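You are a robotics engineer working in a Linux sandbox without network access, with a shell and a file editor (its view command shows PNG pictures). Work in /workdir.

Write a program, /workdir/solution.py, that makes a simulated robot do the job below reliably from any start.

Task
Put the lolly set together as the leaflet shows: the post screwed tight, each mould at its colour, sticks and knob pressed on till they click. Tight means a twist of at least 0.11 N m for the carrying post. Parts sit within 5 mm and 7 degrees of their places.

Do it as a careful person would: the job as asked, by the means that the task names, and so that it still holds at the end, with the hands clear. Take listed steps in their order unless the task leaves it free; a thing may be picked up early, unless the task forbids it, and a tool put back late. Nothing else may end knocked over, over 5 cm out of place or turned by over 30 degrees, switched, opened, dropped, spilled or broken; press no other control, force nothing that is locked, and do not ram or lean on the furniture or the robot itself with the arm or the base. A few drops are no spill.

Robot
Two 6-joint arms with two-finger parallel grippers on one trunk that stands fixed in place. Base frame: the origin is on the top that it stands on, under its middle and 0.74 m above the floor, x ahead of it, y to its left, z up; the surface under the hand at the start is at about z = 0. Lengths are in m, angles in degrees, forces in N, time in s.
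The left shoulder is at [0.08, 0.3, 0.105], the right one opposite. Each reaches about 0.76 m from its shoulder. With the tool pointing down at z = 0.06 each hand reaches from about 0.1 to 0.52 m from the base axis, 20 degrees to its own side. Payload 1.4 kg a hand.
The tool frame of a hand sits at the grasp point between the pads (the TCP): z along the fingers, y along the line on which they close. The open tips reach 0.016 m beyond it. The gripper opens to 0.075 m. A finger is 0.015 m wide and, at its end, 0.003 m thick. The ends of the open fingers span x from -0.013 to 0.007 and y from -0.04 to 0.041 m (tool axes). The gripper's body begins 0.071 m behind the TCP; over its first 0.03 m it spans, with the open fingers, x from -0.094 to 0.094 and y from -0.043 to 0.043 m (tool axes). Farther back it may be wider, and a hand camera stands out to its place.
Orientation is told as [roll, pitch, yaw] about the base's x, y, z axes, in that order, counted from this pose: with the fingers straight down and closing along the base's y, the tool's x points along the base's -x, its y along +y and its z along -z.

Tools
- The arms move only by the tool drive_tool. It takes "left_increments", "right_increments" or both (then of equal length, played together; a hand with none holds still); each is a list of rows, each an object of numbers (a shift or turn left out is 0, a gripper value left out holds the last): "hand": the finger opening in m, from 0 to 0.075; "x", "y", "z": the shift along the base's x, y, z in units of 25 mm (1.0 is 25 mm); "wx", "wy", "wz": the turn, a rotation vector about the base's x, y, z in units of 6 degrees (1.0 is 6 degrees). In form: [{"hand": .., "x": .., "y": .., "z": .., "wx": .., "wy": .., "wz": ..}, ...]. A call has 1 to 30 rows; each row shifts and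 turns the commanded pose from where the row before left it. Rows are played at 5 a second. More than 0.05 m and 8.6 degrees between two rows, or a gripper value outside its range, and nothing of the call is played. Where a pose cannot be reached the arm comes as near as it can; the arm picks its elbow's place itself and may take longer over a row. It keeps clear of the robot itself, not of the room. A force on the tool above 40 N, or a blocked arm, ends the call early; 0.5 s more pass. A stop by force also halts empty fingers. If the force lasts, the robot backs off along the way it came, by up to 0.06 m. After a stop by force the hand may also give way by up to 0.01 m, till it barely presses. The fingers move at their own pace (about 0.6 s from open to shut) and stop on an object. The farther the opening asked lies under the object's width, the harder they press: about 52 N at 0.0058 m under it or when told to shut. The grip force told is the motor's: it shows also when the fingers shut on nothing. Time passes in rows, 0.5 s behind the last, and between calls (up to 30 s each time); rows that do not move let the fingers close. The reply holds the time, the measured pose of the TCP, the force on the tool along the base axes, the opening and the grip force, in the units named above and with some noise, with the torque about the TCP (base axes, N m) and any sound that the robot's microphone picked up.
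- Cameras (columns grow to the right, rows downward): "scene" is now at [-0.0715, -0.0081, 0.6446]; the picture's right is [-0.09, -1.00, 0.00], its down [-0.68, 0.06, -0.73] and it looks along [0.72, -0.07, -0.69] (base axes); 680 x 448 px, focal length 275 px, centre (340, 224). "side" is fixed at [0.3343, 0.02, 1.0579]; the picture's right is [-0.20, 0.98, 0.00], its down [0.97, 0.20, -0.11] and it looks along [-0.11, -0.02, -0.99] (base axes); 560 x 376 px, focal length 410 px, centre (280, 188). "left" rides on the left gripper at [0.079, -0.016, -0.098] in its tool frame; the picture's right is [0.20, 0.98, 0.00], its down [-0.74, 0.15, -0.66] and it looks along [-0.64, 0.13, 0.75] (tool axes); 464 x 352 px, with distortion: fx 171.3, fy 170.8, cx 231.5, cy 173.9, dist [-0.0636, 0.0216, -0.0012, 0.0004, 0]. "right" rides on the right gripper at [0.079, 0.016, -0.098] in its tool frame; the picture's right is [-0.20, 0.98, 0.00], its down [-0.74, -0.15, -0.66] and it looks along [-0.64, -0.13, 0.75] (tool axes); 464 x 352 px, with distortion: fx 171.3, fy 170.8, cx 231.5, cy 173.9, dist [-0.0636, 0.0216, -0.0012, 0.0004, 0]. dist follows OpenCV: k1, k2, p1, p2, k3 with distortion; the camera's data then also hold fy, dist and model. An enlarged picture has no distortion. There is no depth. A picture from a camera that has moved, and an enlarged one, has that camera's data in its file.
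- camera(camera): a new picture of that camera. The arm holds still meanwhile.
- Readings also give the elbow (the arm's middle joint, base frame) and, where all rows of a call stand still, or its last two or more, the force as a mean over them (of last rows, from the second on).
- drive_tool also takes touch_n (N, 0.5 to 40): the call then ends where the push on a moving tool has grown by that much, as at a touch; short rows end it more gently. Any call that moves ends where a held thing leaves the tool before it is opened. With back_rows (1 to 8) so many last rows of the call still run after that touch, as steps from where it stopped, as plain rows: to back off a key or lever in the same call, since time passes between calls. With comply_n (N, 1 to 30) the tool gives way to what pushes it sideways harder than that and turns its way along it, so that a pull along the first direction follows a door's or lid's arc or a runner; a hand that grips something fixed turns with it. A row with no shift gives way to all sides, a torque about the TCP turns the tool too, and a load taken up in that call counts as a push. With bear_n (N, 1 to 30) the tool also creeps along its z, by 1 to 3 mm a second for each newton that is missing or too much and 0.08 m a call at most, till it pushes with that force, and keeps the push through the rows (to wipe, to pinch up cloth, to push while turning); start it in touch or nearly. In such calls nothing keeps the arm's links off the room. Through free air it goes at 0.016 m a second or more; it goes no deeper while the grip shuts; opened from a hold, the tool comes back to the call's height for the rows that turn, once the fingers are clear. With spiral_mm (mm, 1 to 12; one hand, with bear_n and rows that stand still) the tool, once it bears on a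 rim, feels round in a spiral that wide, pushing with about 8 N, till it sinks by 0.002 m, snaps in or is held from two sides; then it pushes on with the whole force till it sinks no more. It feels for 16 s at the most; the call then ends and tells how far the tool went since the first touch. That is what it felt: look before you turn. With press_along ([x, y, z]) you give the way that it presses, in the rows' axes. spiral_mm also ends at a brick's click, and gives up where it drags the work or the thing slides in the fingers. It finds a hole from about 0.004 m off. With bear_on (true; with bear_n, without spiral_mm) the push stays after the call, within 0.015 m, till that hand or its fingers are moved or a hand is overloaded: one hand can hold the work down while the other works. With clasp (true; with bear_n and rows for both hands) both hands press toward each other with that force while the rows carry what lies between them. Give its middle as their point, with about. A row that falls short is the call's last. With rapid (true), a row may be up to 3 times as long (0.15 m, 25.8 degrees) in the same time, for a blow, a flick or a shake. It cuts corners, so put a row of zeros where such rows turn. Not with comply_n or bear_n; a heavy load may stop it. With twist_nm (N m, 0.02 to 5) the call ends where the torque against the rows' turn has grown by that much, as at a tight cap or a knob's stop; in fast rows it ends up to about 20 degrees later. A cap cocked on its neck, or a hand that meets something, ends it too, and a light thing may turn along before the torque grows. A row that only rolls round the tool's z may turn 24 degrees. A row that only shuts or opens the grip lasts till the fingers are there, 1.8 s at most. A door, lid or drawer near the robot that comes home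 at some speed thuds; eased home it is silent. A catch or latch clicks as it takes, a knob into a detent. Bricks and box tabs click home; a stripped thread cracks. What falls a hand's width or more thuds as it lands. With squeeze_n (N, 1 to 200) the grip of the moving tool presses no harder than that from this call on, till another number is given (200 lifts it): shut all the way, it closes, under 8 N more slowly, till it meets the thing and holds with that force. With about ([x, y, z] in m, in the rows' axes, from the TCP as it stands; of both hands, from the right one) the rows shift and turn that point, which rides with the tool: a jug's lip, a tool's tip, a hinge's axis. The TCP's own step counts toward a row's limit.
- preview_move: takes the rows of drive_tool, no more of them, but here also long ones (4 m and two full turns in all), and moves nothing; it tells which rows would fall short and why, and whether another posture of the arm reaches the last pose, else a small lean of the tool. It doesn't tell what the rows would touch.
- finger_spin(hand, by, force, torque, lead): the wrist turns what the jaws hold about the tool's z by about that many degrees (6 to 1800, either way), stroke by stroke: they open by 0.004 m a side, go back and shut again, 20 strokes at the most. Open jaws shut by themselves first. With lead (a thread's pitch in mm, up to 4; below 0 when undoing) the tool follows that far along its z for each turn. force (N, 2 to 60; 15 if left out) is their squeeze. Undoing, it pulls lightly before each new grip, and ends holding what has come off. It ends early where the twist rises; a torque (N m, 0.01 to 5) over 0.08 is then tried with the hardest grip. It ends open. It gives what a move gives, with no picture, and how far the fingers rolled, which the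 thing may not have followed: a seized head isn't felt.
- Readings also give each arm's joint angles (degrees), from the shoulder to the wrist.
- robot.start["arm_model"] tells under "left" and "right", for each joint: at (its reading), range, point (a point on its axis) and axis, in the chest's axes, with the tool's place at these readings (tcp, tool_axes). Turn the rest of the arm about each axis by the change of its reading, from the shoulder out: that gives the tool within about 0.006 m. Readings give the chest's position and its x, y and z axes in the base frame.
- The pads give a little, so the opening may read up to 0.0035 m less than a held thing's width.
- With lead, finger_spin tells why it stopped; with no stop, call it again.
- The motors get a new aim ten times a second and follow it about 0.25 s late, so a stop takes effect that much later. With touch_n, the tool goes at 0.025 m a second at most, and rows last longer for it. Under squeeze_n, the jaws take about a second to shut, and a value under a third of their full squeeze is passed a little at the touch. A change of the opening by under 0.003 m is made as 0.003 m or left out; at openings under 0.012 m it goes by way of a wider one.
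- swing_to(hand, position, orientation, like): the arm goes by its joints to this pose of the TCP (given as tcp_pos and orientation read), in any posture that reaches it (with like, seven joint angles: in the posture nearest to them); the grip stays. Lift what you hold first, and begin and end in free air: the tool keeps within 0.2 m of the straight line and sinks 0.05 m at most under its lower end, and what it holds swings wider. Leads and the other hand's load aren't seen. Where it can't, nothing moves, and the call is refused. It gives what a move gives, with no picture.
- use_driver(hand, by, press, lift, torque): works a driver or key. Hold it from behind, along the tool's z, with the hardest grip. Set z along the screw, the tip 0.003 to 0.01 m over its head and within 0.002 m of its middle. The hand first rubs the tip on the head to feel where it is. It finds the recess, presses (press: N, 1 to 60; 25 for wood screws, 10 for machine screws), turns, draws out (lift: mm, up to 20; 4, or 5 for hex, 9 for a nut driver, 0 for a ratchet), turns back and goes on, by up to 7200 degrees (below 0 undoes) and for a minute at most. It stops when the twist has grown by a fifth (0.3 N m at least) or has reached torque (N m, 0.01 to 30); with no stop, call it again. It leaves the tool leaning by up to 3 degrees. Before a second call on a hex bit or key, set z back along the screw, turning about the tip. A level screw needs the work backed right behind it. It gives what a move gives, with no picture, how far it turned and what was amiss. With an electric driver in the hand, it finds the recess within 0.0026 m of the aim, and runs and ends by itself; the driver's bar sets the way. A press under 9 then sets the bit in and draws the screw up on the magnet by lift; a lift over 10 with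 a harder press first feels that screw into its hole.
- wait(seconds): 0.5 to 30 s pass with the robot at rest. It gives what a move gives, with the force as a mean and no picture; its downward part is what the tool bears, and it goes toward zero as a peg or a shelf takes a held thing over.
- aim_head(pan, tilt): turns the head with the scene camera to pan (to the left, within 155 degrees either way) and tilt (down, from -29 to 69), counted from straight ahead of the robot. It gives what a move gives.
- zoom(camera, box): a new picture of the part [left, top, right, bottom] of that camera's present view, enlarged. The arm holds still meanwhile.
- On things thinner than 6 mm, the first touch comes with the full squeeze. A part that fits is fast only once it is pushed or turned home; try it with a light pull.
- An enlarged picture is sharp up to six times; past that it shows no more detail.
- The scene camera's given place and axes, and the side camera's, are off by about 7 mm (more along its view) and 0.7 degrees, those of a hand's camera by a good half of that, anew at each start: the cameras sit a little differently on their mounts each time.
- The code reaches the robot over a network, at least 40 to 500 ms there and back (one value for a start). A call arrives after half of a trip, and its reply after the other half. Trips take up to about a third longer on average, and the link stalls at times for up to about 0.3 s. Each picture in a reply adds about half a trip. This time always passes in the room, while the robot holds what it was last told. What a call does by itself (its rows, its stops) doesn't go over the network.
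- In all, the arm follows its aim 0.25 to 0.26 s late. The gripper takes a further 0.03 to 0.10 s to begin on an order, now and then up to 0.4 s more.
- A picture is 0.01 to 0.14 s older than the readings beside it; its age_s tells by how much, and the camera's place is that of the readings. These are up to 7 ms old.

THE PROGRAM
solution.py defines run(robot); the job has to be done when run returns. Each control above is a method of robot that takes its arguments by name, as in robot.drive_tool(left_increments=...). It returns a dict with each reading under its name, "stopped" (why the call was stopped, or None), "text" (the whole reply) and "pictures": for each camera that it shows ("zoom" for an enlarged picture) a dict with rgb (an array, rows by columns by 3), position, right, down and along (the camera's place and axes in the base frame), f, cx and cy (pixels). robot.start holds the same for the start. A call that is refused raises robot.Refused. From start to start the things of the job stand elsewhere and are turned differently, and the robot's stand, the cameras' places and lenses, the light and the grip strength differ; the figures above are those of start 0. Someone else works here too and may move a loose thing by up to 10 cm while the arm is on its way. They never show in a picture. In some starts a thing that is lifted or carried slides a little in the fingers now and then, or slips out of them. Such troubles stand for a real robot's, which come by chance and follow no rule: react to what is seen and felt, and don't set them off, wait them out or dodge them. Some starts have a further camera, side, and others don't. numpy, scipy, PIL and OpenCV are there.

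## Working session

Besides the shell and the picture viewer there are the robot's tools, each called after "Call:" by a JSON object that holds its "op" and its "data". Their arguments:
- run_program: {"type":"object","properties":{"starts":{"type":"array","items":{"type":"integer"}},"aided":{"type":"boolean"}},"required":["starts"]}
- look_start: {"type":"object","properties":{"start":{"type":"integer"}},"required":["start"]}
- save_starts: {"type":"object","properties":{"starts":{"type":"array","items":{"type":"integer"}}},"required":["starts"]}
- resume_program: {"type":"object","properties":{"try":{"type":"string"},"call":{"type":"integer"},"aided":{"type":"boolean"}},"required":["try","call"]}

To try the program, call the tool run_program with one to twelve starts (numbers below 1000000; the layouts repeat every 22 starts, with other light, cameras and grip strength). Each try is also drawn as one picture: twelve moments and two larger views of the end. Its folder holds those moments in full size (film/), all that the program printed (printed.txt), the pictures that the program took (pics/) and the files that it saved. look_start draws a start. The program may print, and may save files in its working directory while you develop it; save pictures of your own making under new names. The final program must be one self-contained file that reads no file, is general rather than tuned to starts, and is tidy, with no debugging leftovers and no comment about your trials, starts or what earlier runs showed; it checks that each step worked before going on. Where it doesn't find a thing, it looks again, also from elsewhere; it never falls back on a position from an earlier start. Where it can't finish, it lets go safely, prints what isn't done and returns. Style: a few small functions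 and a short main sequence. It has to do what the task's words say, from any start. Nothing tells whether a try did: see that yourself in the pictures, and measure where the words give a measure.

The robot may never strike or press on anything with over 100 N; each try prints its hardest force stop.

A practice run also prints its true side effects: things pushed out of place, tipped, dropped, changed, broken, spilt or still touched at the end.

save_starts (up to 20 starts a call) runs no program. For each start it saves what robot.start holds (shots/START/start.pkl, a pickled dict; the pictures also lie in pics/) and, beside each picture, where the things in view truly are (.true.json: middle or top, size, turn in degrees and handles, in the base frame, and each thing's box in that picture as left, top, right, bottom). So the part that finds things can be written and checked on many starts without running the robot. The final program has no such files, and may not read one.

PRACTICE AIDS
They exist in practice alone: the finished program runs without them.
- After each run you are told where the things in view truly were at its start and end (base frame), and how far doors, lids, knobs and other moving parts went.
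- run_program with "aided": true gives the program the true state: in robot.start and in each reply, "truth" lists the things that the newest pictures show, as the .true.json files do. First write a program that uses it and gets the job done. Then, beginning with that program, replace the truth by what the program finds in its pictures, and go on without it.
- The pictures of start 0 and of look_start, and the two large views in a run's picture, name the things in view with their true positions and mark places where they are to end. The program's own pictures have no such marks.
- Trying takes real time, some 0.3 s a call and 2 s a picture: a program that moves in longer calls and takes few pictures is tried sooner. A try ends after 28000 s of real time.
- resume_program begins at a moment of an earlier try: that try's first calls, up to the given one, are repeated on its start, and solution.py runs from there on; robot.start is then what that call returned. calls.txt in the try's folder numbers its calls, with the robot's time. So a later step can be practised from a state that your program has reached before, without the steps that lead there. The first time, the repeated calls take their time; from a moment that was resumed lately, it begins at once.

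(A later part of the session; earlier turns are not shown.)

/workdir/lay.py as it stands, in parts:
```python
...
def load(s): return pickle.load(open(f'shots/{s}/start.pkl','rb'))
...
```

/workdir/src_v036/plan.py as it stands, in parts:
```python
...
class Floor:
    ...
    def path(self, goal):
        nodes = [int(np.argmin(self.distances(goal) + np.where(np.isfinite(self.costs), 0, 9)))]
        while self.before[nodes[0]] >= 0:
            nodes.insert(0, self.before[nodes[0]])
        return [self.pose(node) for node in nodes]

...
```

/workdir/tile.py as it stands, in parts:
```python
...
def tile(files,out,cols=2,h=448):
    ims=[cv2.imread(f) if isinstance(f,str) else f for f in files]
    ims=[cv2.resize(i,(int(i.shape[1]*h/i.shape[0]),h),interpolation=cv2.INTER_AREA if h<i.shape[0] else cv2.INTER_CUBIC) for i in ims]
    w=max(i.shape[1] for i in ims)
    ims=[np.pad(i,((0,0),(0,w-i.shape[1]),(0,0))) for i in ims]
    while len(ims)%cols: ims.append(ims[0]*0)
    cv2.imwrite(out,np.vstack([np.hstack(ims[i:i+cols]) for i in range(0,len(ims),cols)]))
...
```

Call:
{"op": "run_program", "data": {"starts": [286,287,288,289,290,291,292,293,294,295,296,297]}}

```text
start 286: the program ran to its end; ended at 2373 s after 1025 calls; force stops 0; side effects: none; picture: runs/036_start286/film.png
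truly, at the start (base frame, m): lolly stand middle [0.37, 0.03, 0.023], turned 174.0 degrees; red lolly mould middle [0.395, 0.245, 0.049], turned -90.0 degrees; orange lolly mould middle [0.315, 0.17, 0.049], turned -90.0 degrees; yellow lolly mould middle [0.394, 0.319, 0.049], turned -90.0 degrees; green lolly mould middle [0.315, 0.244, 0.049], turned -90.0 degrees; blue lolly mould middle [0.395, 0.171, 0.049], turned -90.0 degrees; purple lolly mould middle [0.314, 0.318, 0.049], turned -90.0 degrees; carrying post middle [0.435, -0.34, 0.072], turned -95.0 degrees; ball knob middle [0.442, -0.25, 0.056], turned -94.0 degrees; red lolly stick middle [0.271, -0.357, 0.056], turned -94.0 degrees; orange lolly stick middle [0.351, -0.363, 0.056], turned -94.0 degrees; yellow lolly stick middle [0.295, -0.126, 0.02], turned 118.0 degrees; green lolly stick middle [0.356, -0.289, 0.056], turned -94.0 degrees; blue lolly stick middle [0.276, -0.283, 0.056], turned -94.0 degrees; purple lolly stick middle [0.362, -0.215, 0.056], turned -94.0 degrees; tall drainer middle [0.361, -0.289, 0.032], turned -94.0 degrees
truly, at the end (base frame, m): lolly stand middle [0.325, -0.025, 0.023], turned -44.0 degrees; red lolly mould middle [0.303, 0.054, 0.05], turned 136.0 degrees; orange lolly mould middle [0.354, 0.004, 0.05], turned 136.0 degrees; yellow lolly mould middle [0.405, -0.047, 0.05], turned 136.0 degrees; green lolly mould middle [0.246, -0.004, 0.05], turned 136.0 degrees; blue lolly mould middle [0.298, -0.054, 0.05], turned -44.0 degrees; purple lolly mould middle [0.348, -0.104, 0.05], turned 136.0 degrees; carrying post middle [0.325, -0.025, 0.102], turned 98.0 degrees; ball knob middle [0.325, -0.025, 0.182], turned 90.0 degrees; red lolly stick middle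 [0.302, 0.054, 0.086], turned 136.0 degrees; orange lolly stick middle [0.353, 0.004, 0.086], turned 136.0 degrees; yellow lolly stick middle [0.405, -0.047, 0.086], turned -45.0 degrees; green lolly stick middle [0.246, -0.004, 0.086], turned -45.0 degrees; blue lolly stick middle [0.297, -0.054, 0.086], turned -44.0 degrees; purple lolly stick middle [0.349, -0.105, 0.086], turned -44.0 degrees; coffee beans jar middle [0.4, -0.54, 0.22], turned 90.0 degrees
The lolly set is put together.

start 287: the program ran to its end; ended at 2050 s after 909 calls; force stops 0; side effects: none; picture: runs/036_start287/film.png
truly, at the start (base frame, m): lolly stand middle [0.388, -0.01, 0.023], turned 101.0 degrees; red lolly mould middle [0.401, 0.262, 0.049], turned -94.0 degrees; orange lolly mould middle [0.316, 0.193, 0.049], turned -94.0 degrees; yellow lolly mould middle [0.405, 0.336, 0.049], turned -94.0 degrees; green lolly mould middle [0.321, 0.267, 0.049], turned -94.0 degrees; blue lolly mould middle [0.396, 0.188, 0.049], turned -94.0 degrees; purple lolly mould middle [0.325, 0.341, 0.049], turned -94.0 degrees; carrying post middle [0.439, -0.333, 0.072], turned -91.0 degrees; ball knob middle [0.441, -0.243, 0.056], turned -91.0 degrees; red lolly stick middle [0.276, -0.359, 0.056], turned -91.0 degrees; orange lolly stick middle [0.356, -0.361, 0.056], turned -91.0 degrees; yellow lolly stick middle [0.279, -0.211, 0.056], turned -91.0 degrees; green lolly stick middle [0.357, -0.287, 0.056], turned -91.0 degrees; blue lolly stick middle [0.277, -0.285, 0.056], turned -91.0 degrees; purple lolly stick middle [0.359, -0.213, 0.056], turned -91.0 degrees; tall drainer middle [0.362, -0.287, 0.032], turned -91.0 degrees
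truly, at the end (base frame, m): lolly stand middle [0.299, 0.014, 0.023], turned -38.0 degrees; red lolly mould middle [0.268, 0.089, 0.05], turned 142.0 degrees; orange lolly mould middle [0.325, 0.045, 0.05], turned 142.0 degrees; yellow lolly mould middle [0.381, 0.0, 0.05], turned 142.0 degrees; green lolly mould middle [0.218, 0.026, 0.05], turned -40.0 degrees; blue lolly mould middle [0.275, -0.017, 0.05], turned -39.0 degrees; purple lolly mould middle [0.331, -0.063, 0.05], turned -38.0 degrees; carrying post middle [0.299, 0.014, 0.102], turned 146.0 degrees; ball knob middle [0.299, 0.014, 0.182], turned -155.0 degrees; red lolly stick middle [0.268, 0.089, 0.086], turned 142.0 degrees; orange lolly stick middle [0.324, 0.045, 0.086], turned 143.0 degrees; yellow lolly stick middle [0.382, 0.0, 0.086], turned 141.0 degrees; green lolly stick middle [0.218, 0.027, 0.086], turned -39.0 degrees; blue lolly stick middle [0.274, -0.017, 0.086], turned -39.0 degrees; purple lolly stick middle [0.331, -0.063, 0.086], turned -38.0 degrees; coffee beans jar middle [0.4, -0.54, 0.22], turned 90.0 degrees
The lolly set is put together.

start 288: the program ran to its end; ended at 2060 s after 931 calls; force stops 0; side effects: none; picture: runs/036_start288/film.png
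truly, at the start (base frame, m): lolly stand middle [0.315, -0.048, 0.023], turned 2.0 degrees; red lolly mould middle [0.389, 0.264, 0.049], turned -91.0 degrees; orange lolly mould middle [0.309, 0.191, 0.049], turned -91.0 degrees; yellow lolly mould middle [0.39, 0.338, 0.049], turned -91.0 degrees; green lolly mould middle [0.309, 0.265, 0.049], turned -91.0 degrees; blue lolly mould middle [0.388, 0.19, 0.049], turned -91.0 degrees; purple lolly mould middle [0.31, 0.339, 0.049], turned -91.0 degrees; carrying post middle [0.438, -0.313, 0.072], turned -100.0 degrees; ball knob middle [0.446, -0.224, 0.056], turned -95.0 degrees; red lolly stick middle [0.273, -0.327, 0.056], turned -95.0 degrees; orange lolly stick middle [0.352, -0.334, 0.056], turned -95.0 degrees; yellow lolly stick middle [0.287, -0.18, 0.056], turned -95.0 degrees; green lolly stick middle [0.359, -0.261, 0.056], turned -95.0 degrees; blue lolly stick middle [0.28, -0.253, 0.056], turned -95.0 degrees; purple lolly stick middle [0.367, -0.187, 0.056], turned -95.0 degrees; tall drainer middle [0.364, -0.261, 0.032], turned -95.0 degrees
truly, at the end (base frame, m): lolly stand middle [0.199, 0.043, 0.023], turned -21.0 degrees; red lolly mould middle [0.146, 0.106, 0.05], turned 159.0 degrees; orange lolly mould middle [0.214, 0.08, 0.05], turned 159.0 degrees; yellow lolly mould middle [0.282, 0.054, 0.05], turned 159.0 degrees; green lolly mould middle [0.118, 0.031, 0.05], turned 159.0 degrees; blue lolly mould middle [0.185, 0.005, 0.05], turned -21.0 degrees; purple lolly mould middle [0.253, -0.021, 0.05], turned -21.0 degrees; carrying post middle [0.199, 0.043, 0.102], turned -112.0 degrees; ball knob middle [0.199, 0.043, 0.182], turned -25.0 degrees; red lolly stick middle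 [0.146, 0.106, 0.086], turned 159.0 degrees; orange lolly stick middle [0.214, 0.08, 0.086], turned 158.0 degrees; yellow lolly stick middle [0.282, 0.054, 0.086], turned 159.0 degrees; green lolly stick middle [0.118, 0.031, 0.086], turned -22.0 degrees; blue lolly stick middle [0.186, 0.005, 0.086], turned -21.0 degrees; purple lolly stick middle [0.253, -0.021, 0.086], turned -21.0 degrees; coffee beans jar middle [0.4, -0.54, 0.22], turned 90.0 degrees
Looking again, because the orange stick has not stayed in its seat
The lolly set is put together.

start 289: the program ran to its end; ended at 2455 s after 1078 calls; force stops 0; side effects: none; picture: runs/036_start289/film.png
truly, at the start (base frame, m): lolly stand middle [0.366, 0.015, 0.023], turned 177.0 degrees; red lolly mould middle [0.392, 0.265, 0.049], turned -94.0 degrees; orange lolly mould middle [0.308, 0.197, 0.049], turned -94.0 degrees; yellow lolly mould middle [0.397, 0.339, 0.049], turned -94.0 degrees; green lolly mould middle [0.312, 0.27, 0.049], turned -94.0 degrees; blue lolly mould middle [0.387, 0.191, 0.049], turned -94.0 degrees; purple lolly mould middle [0.317, 0.344, 0.049], turned -94.0 degrees; carrying post middle [0.45, -0.304, 0.072], turned -88.0 degrees; ball knob middle [0.447, -0.214, 0.056], turned -88.0 degrees; red lolly stick middle [0.246, -0.398, 0.02], turned -11.0 degrees; orange lolly stick middle [0.368, -0.335, 0.056], turned -88.0 degrees; yellow lolly stick middle [0.283, -0.19, 0.056], turned -88.0 degrees; green lolly stick middle [0.365, -0.261, 0.056], turned -88.0 degrees; blue lolly stick middle [0.285, -0.264, 0.056], turned -88.0 degrees; purple lolly stick middle [0.363, -0.187, 0.056], turned -88.0 degrees; tall drainer middle [0.37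, -0.261, 0.032], turned -88.0 degrees
truly, at the end (base frame, m): lolly stand middle [0.306, 0.003, 0.023], turned -40.0 degrees; red lolly mould middle [0.278, 0.08, 0.05], turned 140.0 degrees; orange lolly mould middle [0.332, 0.034, 0.05], turned 139.0 degrees; yellow lolly mould middle [0.387, -0.012, 0.05], turned 139.0 degrees; green lolly mould middle [0.225, 0.019, 0.05], turned -40.0 degrees; blue lolly mould middle [0.281, -0.028, 0.05], turned -40.0 degrees; purple lolly mould middle [0.335, -0.074, 0.05], turned -40.0 degrees; carrying post middle [0.306, 0.003, 0.102], turned 108.0 degrees; ball knob middle [0.306, 0.003, 0.182], turned 140.0 degrees; red lolly stick middle [0.278, 0.08, 0.086], turned -39.0 degrees; orange lolly stick middle [0.332, 0.034, 0.086], turned 140.0 degrees; yellow lolly stick middle [0.387, -0.012, 0.086], turned 140.0 degrees; green lolly stick middle [0.226, 0.018, 0.086], turned -40.0 degrees; blue lolly stick middle [0.281, -0.028, 0.087], turned -40.0 degrees; purple lolly stick middle [0.335, -0.074, 0.086], turned -39.0 degrees; nutcracker lever middle [0.22, -0.584, 0.369], turned to -0.0 degrees (shut 0.0, open 87.0)
truly, parts that move: nutcracker lever turns from 0 (shut) to 87 (open) degrees: -0 at the start, -0 to -0 on the way, -0 at the end
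Looking again, because something is in the stand's way
Looking again, because the left arm was held up: stopped in row 6 (left hand): the held thing left the tool; the commanded pose is now the measured one
The lolly set is put together.

start 290: the program ran to its end; ended at 2464 s after 988 calls; force stops 0; side effects: none; picture: runs/036_start290/film.png
truly, at the start (base frame, m): lolly stand middle [0.382, 0.003, 0.023], turned -159.0 degrees; red lolly mould middle [0.402, 0.243, 0.049], turned -88.0 degrees; orange lolly mould middle [0.325, 0.166, 0.049], turned -88.0 degrees; yellow lolly mould middle [0.399, 0.317, 0.049], turned -88.0 degrees; green lolly mould middle [0.322, 0.24, 0.049], turned -88.0 degrees; blue lolly mould middle [0.405, 0.169, 0.049], turned -88.0 degrees; purple lolly mould middle [0.276, 0.263, 0.044], turned -87.0 degrees; carrying post middle [0.414, -0.334, 0.072], turned -104.0 degrees; ball knob middle [0.436, -0.247, 0.056], turned -104.0 degrees; red lolly stick middle [0.249, -0.323, 0.056], turned -104.0 degrees; orange lolly stick middle [0.326, -0.342, 0.056], turned -104.0 degrees; yellow lolly stick middle [0.284, -0.179, 0.056], turned -104.0 degrees; green lolly stick middle [0.344, -0.271, 0.056], turned -104.0 degrees; blue lolly stick middle [0.267, -0.251, 0.056], turned -104.0 degrees; purple lolly stick middle [0.362, -0.199, 0.056], turned -104.0 degrees; tall drainer middle [0.349, -0.272, 0.032], turned -104.0 degrees
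truly, at the end (base frame, m): lolly stand middle [0.243, 0.038, 0.023], turned -30.0 degrees; red lolly mould middle [0.201, 0.11, 0.05], turned 150.0 degrees; orange lolly mould middle [0.263, 0.073, 0.05], turned 150.0 degrees; yellow lolly mould middle [0.325, 0.037, 0.05], turned 150.0 degrees; green lolly mould middle [0.161, 0.039, 0.05], turned -30.0 degrees; blue lolly mould middle [0.222, 0.003, 0.05], turned -30.0 degrees; purple lolly mould middle [0.285, -0.033, 0.05], turned 150.0 degrees; carrying post middle [0.243, 0.038, 0.102], turned 61.0 degrees; ball knob middle [0.243, 0.038, 0.182], turned 140.0 degrees; red lolly stick middle [0.201, 0.11, 0.086], turned 150.0 degrees; orange lolly stick middle [0.263, 0.074, 0.086], turned 150.0 degrees; yellow lolly stick middle [0.325, 0.037, 0.086], turned 150.0 degrees; green lolly stick middle [0.16, 0.04, 0.086], turned -30.0 degrees; blue lolly stick middle [0.223, 0.003, 0.086], turned -29.0 degrees; purple lolly stick middle [0.285, -0.033, 0.086], turned -30.0 degrees; coffee beans jar middle [0.4, -0.54, 0.22], turned 90.0 degrees
Looking again, because the knob is not where it was
The lolly set is put together.

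start 291: the program ran to its end; ended at 2997 s after 1328 calls; force stops 0; side effects: none; picture: runs/036_start291/film.png
truly, at the start (base frame, m): lolly stand middle [0.326, -0.056, 0.023], turned 4.0 degrees; red lolly mould middle [0.346, 0.169, 0.049], turned -92.0 degrees; orange lolly mould middle [0.263, 0.097, 0.049], turned -92.0 degrees; yellow lolly mould middle [0.348, 0.243, 0.049], turned -92.0 degrees; green lolly mould middle [0.266, 0.171, 0.049], turned -92.0 degrees; blue lolly mould middle [0.343, 0.095, 0.049], turned -92.0 degrees; purple lolly mould middle [0.268, 0.245, 0.049], turned -92.0 degrees; carrying post middle [0.398, -0.36, 0.072], turned -90.0 degrees; ball knob middle [0.398, -0.27, 0.056], turned -90.0 degrees; red lolly stick middle [0.149, -0.414, 0.02], turned -118.0 degrees; orange lolly stick middle [0.315, -0.389, 0.056], turned -90.0 degrees; yellow lolly stick middle [0.235, -0.241, 0.056], turned -90.0 degrees; green lolly stick middle [0.315, -0.315, 0.056], turned -90.0 degrees; blue lolly stick middle [0.235, -0.315, 0.056], turned -90.0 degrees; purple lolly stick middle [0.315, -0.241, 0.056], turned -90.0 degrees; tall drainer middle [0.32, -0.315, 0.032], turned -90.0 degrees
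truly, at the end (base frame, m): lolly stand middle [0.351, -0.07, 0.023], turned -37.0 degrees; red lolly mould middle [0.317, 0.005, 0.05], turned 143.0 degrees; orange lolly mould middle [0.375, -0.038, 0.05], turned 143.0 degrees; yellow lolly mould middle [0.432, -0.082, 0.05], turned 143.0 degrees; green lolly mould middle [0.268, -0.059, 0.05], turned -37.0 degrees; blue lolly mould middle [0.327, -0.102, 0.05], turned -37.0 degrees; purple lolly mould middle [0.385, -0.145, 0.05], turned -37.0 degrees; carrying post middle [0.351, -0.07, 0.102], turned -123.0 degrees; ball knob middle [0.351, -0.07, 0.182], turned -93.0 degrees; red lolly stick middle [0.317, 0.005, 0.086], turned -34.0 degrees; orange lolly stick middle [0.375, -0.038, 0.086], turned 143.0 degrees; yellow lolly stick middle [0.433, -0.082, 0.086], turned 143.0 degrees; green lolly stick middle [0.268, -0.059, 0.086], turned -38.0 degrees; blue lolly stick middle [0.326, -0.101, 0.086], turned -37.0 degrees; purple lolly stick middle [0.384, -0.145, 0.086], turned -36.0 degrees; coffee beans jar middle [0.35, -0.59, 0.22], turned 90.0 degrees
Looking again, because the knob is not where it was
Looking again, because the knob is not where it was
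The lolly set is put together.

start 292: the program ran to its end; ended at 2052 s after 929 calls; force stops 0; side effects: none; picture: runs/036_start292/film.png
truly, at the start (base frame, m): lolly stand middle [0.387, -0.023, 0.023], turned -10.0 degrees; red lolly mould middle [0.39, 0.264, 0.049], turned -88.0 degrees; orange lolly mould middle [0.313, 0.188, 0.049], turned -88.0 degrees; yellow lolly mould middle [0.388, 0.338, 0.049], turned -88.0 degrees; green lolly mould middle [0.31, 0.262, 0.049], turned -88.0 degrees; blue lolly mould middle [0.393, 0.191, 0.049], turned -88.0 degrees; purple lolly mould middle [0.308, 0.336, 0.049], turned -88.0 degrees; carrying post middle [0.426, -0.331, 0.072], turned -101.0 degrees; ball knob middle [0.444, -0.243, 0.056], turned -101.0 degrees; red lolly stick middle [0.261, -0.327, 0.056], turned -101.0 degrees; orange lolly stick middle [0.339, -0.343, 0.056], turned -101.0 degrees; yellow lolly stick middle [0.29, -0.182, 0.056], turned -101.0 degrees; green lolly stick middle [0.354, -0.27, 0.056], turned -101.0 degrees; blue lolly stick middle [0.275, -0.255, 0.056], turned -101.0 degrees; purple lolly stick middle [0.368, -0.198, 0.056], turned -101.0 degrees; tall drainer middle [0.359, -0.271, 0.032], turned -101.0 degrees
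truly, at the end (base frame, m): lolly stand middle [0.285, 0.023, 0.023], turned -36.0 degrees; red lolly mould middle [0.25, 0.098, 0.05], turned 144.0 degrees; orange lolly mould middle [0.308, 0.056, 0.05], turned 144.0 degrees; yellow lolly mould middle [0.366, 0.013, 0.05], turned 144.0 degrees; green lolly mould middle [0.203, 0.033, 0.05], turned -36.0 degrees; blue lolly mould middle [0.261, -0.009, 0.05], turned -36.0 degrees; purple lolly mould middle [0.319, -0.052, 0.05], turned -36.0 degrees; carrying post middle [0.285, 0.023, 0.102], turned -79.0 degrees; ball knob middle [0.285, 0.023, 0.182], turned -85.0 degrees; red lolly stick middle [0.25, 0.099, 0.086], turned 144.0 degrees; orange lolly stick middle [0.308, 0.056, 0.086], turned 144.0 degrees; yellow lolly stick middle [0.365, 0.013, 0.086], turned 144.0 degrees; green lolly stick middle [0.203, 0.032, 0.086], turned -36.0 degrees; blue lolly stick middle [0.261, -0.01, 0.086], turned -35.0 degrees; purple lolly stick middle [0.32, -0.052, 0.086], turned -36.0 degrees; coffee beans jar middle [0.4, -0.54, 0.22], turned 90.0 degrees
Looking again, because the left arm was held up: stopped in row 11 (left hand): the held thing left the tool; the commanded pose is now the measured one
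The lolly set is put together.

start 293: the program ran to its end; ended at 2450 s after 988 calls; force stops 0; side effects: none; picture: runs/036_start293/film.png
truly, at the start (base frame, m): lolly stand middle [0.311, -0.021, 0.023], turned -175.0 degrees; red lolly mould middle [0.388, 0.226, 0.049], turned -80.0 degrees; orange lolly mould middle [0.322, 0.139, 0.049], turned -80.0 degrees; yellow lolly mould middle [0.374, 0.299, 0.049], turned -80.0 degrees; green lolly mould middle [0.309, 0.212, 0.049], turned -80.0 degrees; blue lolly mould middle [0.401, 0.153, 0.049], turned -80.0 degrees; purple lolly mould middle [0.275, 0.37, 0.044], turned -52.0 degrees; carrying post middle [0.426, -0.329, 0.072], turned -99.0 degrees; ball knob middle [0.44, -0.24, 0.056], turned -99.0 degrees; red lolly stick middle [0.261, -0.334, 0.056], turned -99.0 degrees; orange lolly stick middle [0.34, -0.346, 0.056], turned -99.0 degrees; yellow lolly stick middle [0.283, -0.187, 0.056], turned -99.0 degrees; green lolly stick middle [0.351, -0.272, 0.056], turned -99.0 degrees; blue lolly stick middle [0.272, -0.261, 0.056], turned -99.0 degrees; purple lolly stick middle [0.362, -0.199, 0.056], turned -99.0 degrees; tall drainer middle [0.356, -0.273, 0.032], turned -99.0 degrees
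truly, at the end (base frame, m): lolly stand middle [0.218, 0.03, 0.023], turned -28.0 degrees; red lolly mould middle [0.172, 0.099, 0.05], turned 152.0 degrees; orange lolly mould middle [0.236, 0.065, 0.05], turned 152.0 degrees; yellow lolly mould middle [0.3, 0.033, 0.05], turned 152.0 degrees; green lolly mould middle [0.135, 0.027, 0.05], turned -28.0 degrees; blue lolly mould middle [0.199, -0.006, 0.05], turned -28.0 degrees; purple lolly mould middle [0.262, -0.039, 0.05], turned -28.0 degrees; carrying post middle [0.218, 0.03, 0.102], turned 111.0 degrees; ball knob middle [0.218, 0.03, 0.182], turned 144.0 degrees; red lolly stick middle [0.172, 0.1, 0.086], turned 152.0 degrees; orange lolly stick middle [0.235, 0.065, 0.086], turned 152.0 degrees; yellow lolly stick middle [0.3, 0.033, 0.086], turned 154.0 degrees; green lolly stick middle [0.135, 0.027, 0.086], turned -28.0 degrees; blue lolly stick middle [0.199, -0.006, 0.086], turned -27.0 degrees; purple lolly stick middle [0.263, -0.039, 0.086], turned -28.0 degrees; coffee beans jar middle [0.4, -0.54, 0.22], turned 90.0 degrees
The lolly set is put together.

start 294: the program ran to its end; ended at 2182 s after 978 calls; force stops 0; side effects: none; picture: runs/036_start294/film.png
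truly, at the start (base frame, m): lolly stand middle [0.338, 0.002, 0.023], turned -91.0 degrees; red lolly mould middle [0.4, 0.245, 0.049], turned -90.0 degrees; orange lolly mould middle [0.32, 0.171, 0.049], turned -90.0 degrees; yellow lolly mould middle [0.4, 0.319, 0.049], turned -90.0 degrees; green lolly mould middle [0.32, 0.245, 0.049], turned -90.0 degrees; blue lolly mould middle [0.4, 0.171, 0.049], turned -90.0 degrees; purple lolly mould middle [0.276, 0.365, 0.044], turned 68.0 degrees; carrying post middle [0.427, -0.324, 0.072], turned -100.0 degrees; ball knob middle [0.443, -0.236, 0.056], turned -100.0 degrees; red lolly stick middle [0.262, -0.324, 0.056], turned -100.0 degrees; orange lolly stick middle [0.341, -0.338, 0.056], turned -100.0 degrees; yellow lolly stick middle [0.288, -0.178, 0.056], turned -100.0 degrees; green lolly stick middle [0.354, -0.265, 0.056], turned -100.0 degrees; blue lolly stick middle [0.275, -0.251, 0.056], turned -100.0 degrees; purple lolly stick middle [0.367, -0.192, 0.056], turned -100.0 degrees; tall drainer middle [0.359, -0.266, 0.032], turned -100.0 degrees
truly, at the end (base frame, m): lolly stand middle [0.276, 0.016, 0.023], turned -34.0 degrees; red lolly mould middle [0.238, 0.09, 0.05], turned 146.0 degrees; orange lolly mould middle [0.299, 0.05, 0.05], turned 146.0 degrees; yellow lolly mould middle [0.359, 0.01, 0.05], turned 146.0 degrees; green lolly mould middle [0.194, 0.023, 0.05], turned -34.0 degrees; blue lolly mould middle [0.254, -0.017, 0.05], turned -34.0 degrees; purple lolly mould middle [0.314, -0.058, 0.05], turned 146.0 degrees; carrying post middle [0.276, 0.016, 0.102], turned 13.0 degrees; ball knob middle [0.276, 0.016, 0.182], turned 73.0 degrees; red lolly stick middle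 [0.238, 0.091, 0.086], turned 147.0 degrees; orange lolly stick middle [0.299, 0.05, 0.086], turned 146.0 degrees; yellow lolly stick middle [0.358, 0.01, 0.086], turned 146.0 degrees; green lolly stick middle [0.193, 0.024, 0.086], turned -34.0 degrees; blue lolly stick middle [0.254, -0.017, 0.086], turned -33.0 degrees; purple lolly stick middle [0.315, -0.058, 0.086], turned -34.0 degrees; nutcracker lever middle [0.22, -0.584, 0.369], turned to -0.0 degrees (shut 0.0, open 87.0)
truly, parts that move: nutcracker lever turns from 0 (shut) to 87 (open) degrees: -0 at the start, -0 to -0 on the way, -0 at the end
The lolly set is put together.

start 295: the program ran to its end; ended at 2498 s after 924 calls; force stops 0; side effects: none; picture: runs/036_start295/film.png
truly, at the start (base frame, m): lolly stand middle [0.33, -0.001, 0.023], turned 1.0 degrees; red lolly mould middle [0.389, 0.229, 0.049], turned -92.0 degrees; orange lolly mould middle [0.307, 0.157, 0.049], turned -92.0 degrees; yellow lolly mould middle [0.391, 0.303, 0.049], turned -92.0 degrees; green lolly mould middle [0.309, 0.231, 0.049], turned -92.0 degrees; blue lolly mould middle [0.387, 0.155, 0.049], turned -92.0 degrees; purple lolly mould middle [0.311, 0.305, 0.049], turned -92.0 degrees; carrying post middle [0.442, -0.307, 0.072], turned -94.0 degrees; ball knob middle [0.448, -0.217, 0.056], turned -94.0 degrees; red lolly stick middle [0.277, -0.324, 0.056], turned -94.0 degrees; orange lolly stick middle [0.357, -0.33, 0.056], turned -94.0 degrees; yellow lolly stick middle [0.288, -0.177, 0.056], turned -94.0 degrees; green lolly stick middle [0.362, -0.256, 0.056], turned -94.0 degrees; blue lolly stick middle [0.282, -0.25, 0.056], turned -94.0 degrees;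 purple lolly stick middle [0.368, -0.182, 0.056], turned -94.0 degrees; tall drainer middle [0.367, -0.257, 0.032], turned -94.0 degrees
truly, at the end (base frame, m): lolly stand middle [0.249, 0.017, 0.023], turned -31.0 degrees; red lolly mould middle [0.207, 0.089, 0.05], turned 149.0 degrees; orange lolly mould middle [0.269, 0.052, 0.05], turned 150.0 degrees; yellow lolly mould middle [0.331, 0.015, 0.05], turned 149.0 degrees; green lolly mould middle [0.167, 0.019, 0.05], turned 149.0 degrees; blue lolly mould middle [0.229, -0.018, 0.05], turned -30.0 degrees; purple lolly mould middle [0.291, -0.055, 0.05], turned -31.0 degrees; carrying post middle [0.249, 0.017, 0.102], turned -117.0 degrees; ball knob middle [0.249, 0.017, 0.182], turned -14.0 degrees; red lolly stick middle [0.207, 0.089, 0.087], turned 149.0 degrees; orange lolly stick middle [0.268, 0.052, 0.086], turned 150.0 degrees; yellow lolly stick middle [0.33, 0.015, 0.086], turned 150.0 degrees; green lolly stick middle [0.168, 0.018, 0.086], turned -31.0 degrees; blue lolly stick middle [0.229, -0.018, 0.086], turned -29.0 degrees; purple lolly stick middle [0.291, -0.055, 0.086], turned -30.0 degrees; coffee beans jar middle [0.4, -0.54, 0.22], turned 90.0 degrees
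The lolly set is put together.

start 296: the program ran to its end; ended at 2308 s after 957 calls; force stops 0; side effects: none; picture: runs/036_start296/film.png
truly, at the start (base frame, m): lolly stand middle [0.391, 0.044, 0.023], turned 180.0 degrees; red lolly mould middle [0.398, 0.26, 0.049], turned -84.0 degrees; orange lolly mould middle [0.325, 0.178, 0.049], turned -84.0 degrees; yellow lolly mould middle [0.39, 0.333, 0.049], turned -84.0 degrees; green lolly mould middle [0.318, 0.252, 0.049], turned -84.0 degrees; blue lolly mould middle [0.405, 0.186, 0.049], turned -84.0 degrees; purple lolly mould middle [0.311, 0.325, 0.049], turned -84.0 degrees; carrying post middle [0.434, -0.341, 0.072], turned -95.0 degrees; ball knob middle [0.443, -0.253, 0.056], turned -95.0 degrees; red lolly stick middle [0.269, -0.356, 0.056], turned -95.0 degrees; orange lolly stick middle [0.349, -0.364, 0.056], turned -95.0 degrees; yellow lolly stick middle [0.283, -0.209, 0.056], turned -95.0 degrees; green lolly stick middle [0.356, -0.29, 0.056], turned -95.0 degrees; blue lolly stick middle [0.276, -0.283, 0.056], turned -95.0 degrees; purple lolly stick middle [0.363, -0.216, 0.056], turned -95.0 degrees; tall drainer middle [0.361, -0.29, 0.032], turned -95.0 degrees
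truly, at the end (base frame, m): lolly stand middle [0.317, -0.02, 0.023], turned -45.0 degrees; red lolly mould middle [0.294, 0.06, 0.05], turned 135.0 degrees; orange lolly mould middle [0.346, 0.009, 0.05], turned 135.0 degrees; yellow lolly mould middle [0.397, -0.042, 0.05], turned 135.0 degrees; green lolly mould middle [0.238, 0.002, 0.05], turned -45.0 degrees; blue lolly mould middle [0.289, -0.048, 0.05], turned -45.0 degrees; purple lolly mould middle [0.34, -0.1, 0.05], turned -45.0 degrees; carrying post middle [0.317, -0.02, 0.102], turned 94.0 degrees; ball knob middle [0.317, -0.02, 0.182], turned 146.0 degrees; red lolly stick middle [0.294, 0.06, 0.086], turned 136.0 degrees; orange lolly stick middle [0.346, 0.009, 0.086], turned 135.0 degrees; yellow lolly stick middle [0.397, -0.042, 0.086], turned 136.0 degrees; green lolly stick middle [0.238, 0.001, 0.086], turned -45.0 degrees; blue lolly stick middle [0.289, -0.047, 0.086], turned -46.0 degrees; purple lolly stick middle [0.341, -0.101, 0.086], turned -45.0 degrees; coffee beans jar middle [0.4, -0.54, 0.22], turned 90.0 degrees
The lolly set is put together.

start 297: the program ran to its end; ended at 2921 s after 1102 calls; force stops 0; side effects: none; picture: runs/036_start297/film.png
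truly, at the start (base frame, m): lolly stand middle [0.328, -0.055, 0.023], turned 73.0 degrees; red lolly mould middle [0.35, 0.195, 0.049], turned -90.0 degrees; orange lolly mould middle [0.27, 0.121, 0.049], turned -90.0 degrees; yellow lolly mould middle [0.374, 0.32, 0.044], turned 174.0 degrees; green lolly mould middle [0.224, 0.226, 0.044], turned -98.0 degrees; blue lolly mould middle [0.35, 0.121, 0.049], turned -90.0 degrees; purple lolly mould middle [0.27, 0.269, 0.049], turned -90.0 degrees; carrying post middle [0.398, -0.36, 0.072], turned -90.0 degrees; ball knob middle [0.398, -0.27, 0.056], turned -90.0 degrees; orange lolly stick middle [0.315, -0.389, 0.056], turned -90.0 degrees; yellow lolly stick middle [0.235, -0.241, 0.056], turned -90.0 degrees; green lolly stick middle [0.315, -0.315, 0.056], turned -90.0 degrees; blue lolly stick middle [0.235, -0.315, 0.056], turned -90.0 degrees; purple lolly stick middle [0.315, -0.241, 0.056], turned -90.0 degrees; tall drainer middle [0.32, -0.315, 0.032], turned -90.0 degrees; low drainer middle [0.31, 0.195, 0.007], turned -90.0 degrees
truly, at the end (base frame, m): lolly stand middle [0.325, -0.061, 0.023], turned -71.0 degrees; red lolly mould middle [0.34, 0.021, 0.05], turned 109.0 degrees; orange lolly mould middle [0.363, -0.048, 0.05], turned 109.0 degrees; yellow lolly mould middle [0.386, -0.116, 0.05], turned -71.0 degrees; green lolly mould middle [0.263, -0.005, 0.05], turned 109.0 degrees; blue lolly mould middle [0.287, -0.074, 0.05], turned -71.0 degrees; purple lolly mould middle [0.31, -0.142, 0.05], turned 109.0 degrees; carrying post middle [0.325, -0.061, 0.102], turned -156.0 degrees; ball knob middle [0.325, -0.061, 0.182], turned 167.0 degrees; red lolly stick middle [0.34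, 0.021, 0.086], turned -70.0 degrees; orange lolly stick middle [0.363, -0.047, 0.086], turned 109.0 degrees; yellow lolly stick middle [0.386, -0.116, 0.086], turned 109.0 degrees; green lolly stick middle [0.264, -0.006, 0.086], turned -72.0 degrees; blue lolly stick middle [0.287, -0.073, 0.087], turned -71.0 degrees; purple lolly stick middle [0.31, -0.143, 0.086], turned -71.0 degrees; coffee beans jar middle [0.35, -0.59, 0.22], turned 90.0 degrees
truly, parts that move: nutcracker lever turns from 0 (shut) to 87 (open) degrees: -0 at the start, -0 to -0 on the way, -0 at the end
The lolly set is put together.
```

```bash
cd /workdir; ls runs/036_start289 | head -20; ls runs/036_start289/pics | wc -l; sed -n 1,8p runs/036_start289/calls.txt | cut -c1-300; for d in runs/036_*; do echo $d $(grep -ci "snap\|click" $d/calls.txt) $(grep -ci "thud\|crack" $d/calls.txt); done
```

```text
calls.txt
film
film.png
pics
printed.txt
solution.py
402
1 2.0 s drive_tool
2 4.0 s drive_tool
3 6.3 s drive_tool
4 8.3 s drive_tool
5 10.2 s drive_tool
6 12.6 s drive_tool
7 13.8 s aim_head
8 13.8 s camera
runs/036_start286 0 0
runs/036_start287 0 0
runs/036_start288 0 0
runs/036_start289 0 0
runs/036_start290 0 0
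runs/036_start291 0 0
runs/036_start292 0 0
runs/036_start293 0 0
runs/036_start294 0 0
runs/036_start295 0 0
runs/036_start296 0 0
runs/036_start297 0 0
```

View /workdir/runs/036_start289/film.png

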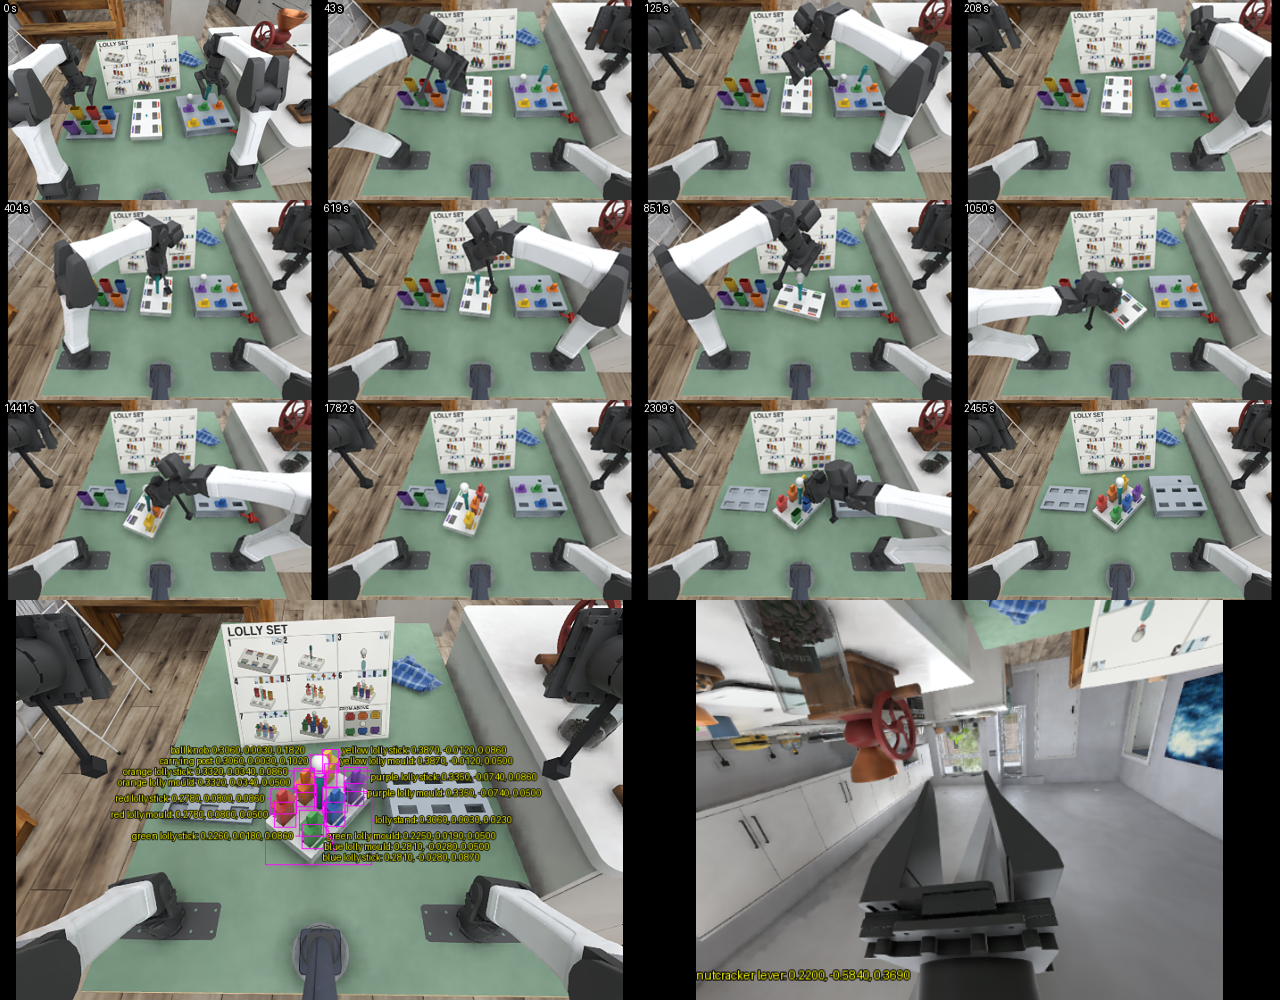

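```bash
cd /workdir && ls runs/036_start289/pics | head -8; ls runs/036_start289/film; cat tile.py; for s in 288 289 290 291 292; do echo == $s; cat runs/036_start$s/printed.txt; grep -n -v "drive_tool$\|zoom$" runs/036_start$s/calls.txt | head; done; cat runs/036_start289/pics/$(ls runs/036_start289/pics | grep json | head -1)
```

```text
000_left.json
000_left.png
000_right.json
000_right.png
000_scene.json
000_scene.png
000_side.json
000_side.png
00_0s.png
01_43s.png
02_125s.png
03_208s.png
04_404s.png
05_619s.png
06_851s.png
07_1050s.png
08_1441s.png
09_1782s.png
10_2309s.png
11_2455s.png
import sys,cv2,numpy as np
def tile(files,out,cols=2,h=448):
    ims=[cv2.imread(f) if isinstance(f,str) else f for f in files]
    ims=[cv2.resize(i,(int(i.shape[1]*h/i.shape[0]),h),interpolation=cv2.INTER_AREA if h<i.shape[0] else cv2.INTER_CUBIC) for i in ims]
    w=max(i.shape[1] for i in ims)
    ims=[np.pad(i,((0,0),(0,w-i.shape[1]),(0,0))) for i in ims]
    while len(ims)%cols: ims.append(ims[0]*0)
    cv2.imwrite(out,np.vstack([np.hstack(ims[i:i+cols]) for i in range(0,len(ims),cols)]))
if __name__=='__main__':
    tile(sys.argv[4:],sys.argv[1],int(sys.argv[2]),int(sys.argv[3]))
== 288
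Looking again, because the orange stick has not stayed in its seat
The lolly set is put together.
7:7 14.0 s aim_head
8:8 14.1 s camera
== 289
Looking again, because something is in the stand's way
Looking again, because the left arm was held up: stopped in row 6 (left hand): the held thing left the tool; the commanded pose is now the measured one
The lolly set is put together.
7:7 13.8 s aim_head
8:8 13.8 s camera
== 290
Looking again, because the knob is not where it was
The lolly set is put together.
7:7 15.6 s aim_head
8:8 15.9 s camera
== 291
Looking again, because the knob is not where it was
Looking again, because the knob is not where it was
The lolly set is put together.
7:7 14.1 s aim_head
8:8 14.2 s camera
== 292
Looking again, because the left arm was held up: stopped in row 11 (left hand): the held thing left the tool; the commanded pose is now the measured one
The lolly set is put together.
7:7 14.2 s aim_head
8:8 14.3 s camera
{"position": [0.3187, 0.2792, 0.2196], "right": [-0.2024, 0.9793, -0.0069], "down": [0.743, 0.1582, 0.6503], "along": [0.6379, 0.1265, -0.7596], "f": 171.3, "cx": 231.5, "cy": 173.9, "fy": 170.8, "dist": [-0.0636, 0.0216, -0.0012, 0.0004, 0], "model": "radial", "age_s": 0.031}
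```

```bash
cd /workdir && cat > mish.py <<'E'
import sys,glob,json,os
from tile import tile
def pics(d):
    out=[]
    for f in sorted(glob.glob('runs/%s/pics/*.json'%d),key=lambda f:int(os.path.basename(f).split('_')[0])):
        j=json.load(open(f));out.append((f[:-5]+'.png',j))
    return out
if __name__=='__main__':
    for d in sys.argv[1:]:
        P=pics(d);sc=[(k,round(j['f'])) for k,(f,j) in enumerate(P) if j['position'][2]>.6 and j['position'][2]<.7 and j['position'][0]<0.02]
        fs=min(f for k,f in sc if k>5)
        print(d,len(P),'wide at',[(k,os.path.basename(P[k][0])) for k,f in sc if f<fs*1.1 and k>5])
E
python mish.py 036_start288 036_start289 036_start290 036_start291 036_start292; ls runs/036_start289/pics | sed -n 9,30p
```

```text
036_start288 181 wide at [(6, '012_zoom.png'), (9, '015_zoom.png'), (119, '665_zoom.png'), (180, '1000_zoom.png')]
036_start289 201 wide at [(6, '012_zoom.png'), (9, '015_zoom.png'), (76, '435_zoom.png'), (135, '782_zoom.png'), (200, '1151_zoom.png')]
036_start290 191 wide at [(6, '012_zoom.png'), (9, '015_zoom.png'), (66, '345_zoom.png'), (190, '1060_zoom.png')]
036_start291 292 wide at [(6, '012_zoom.png'), (9, '015_zoom.png'), (57, '143_zoom.png'), (74, '347_zoom.png'), (100, '420_zoom.png'), (286, '1395_zoom.png')]
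036_start292 181 wide at [(6, '012_zoom.png'), (9, '015_zoom.png'), (98, '537_zoom.png'), (101, '540_zoom.png'), (180, '999_zoom.png')]
010_scene.json
010_scene.png
011_zoom.json
011_zoom.png
012_zoom.json
012_zoom.png
013_zoom.json
013_zoom.png
014_zoom.json
014_zoom.png
015_zoom.json
015_zoom.png
016_zoom.json
016_zoom.png
017_zoom.json
017_zoom.png
018_zoom.json
018_zoom.png
019_zoom.json
019_zoom.png
020_zoom.json
020_zoom.png
```

```bash
cd /workdir && python - <<'E'
from mish import *
F=[]
for d,k in (('036_start288',119),('036_start289',76),('036_start289',135),('036_start290',66),('036_start291',74),('036_start291',100),('036_start292',98)):
    P=pics(d);F+=[P[i][0] for i in range(k-5,k+1)]
tile(F[:24],'/tmp/m1.png',6,220);tile(F[24:],'/tmp/m2.png',6,220)
E
```

```text
(no output)
```

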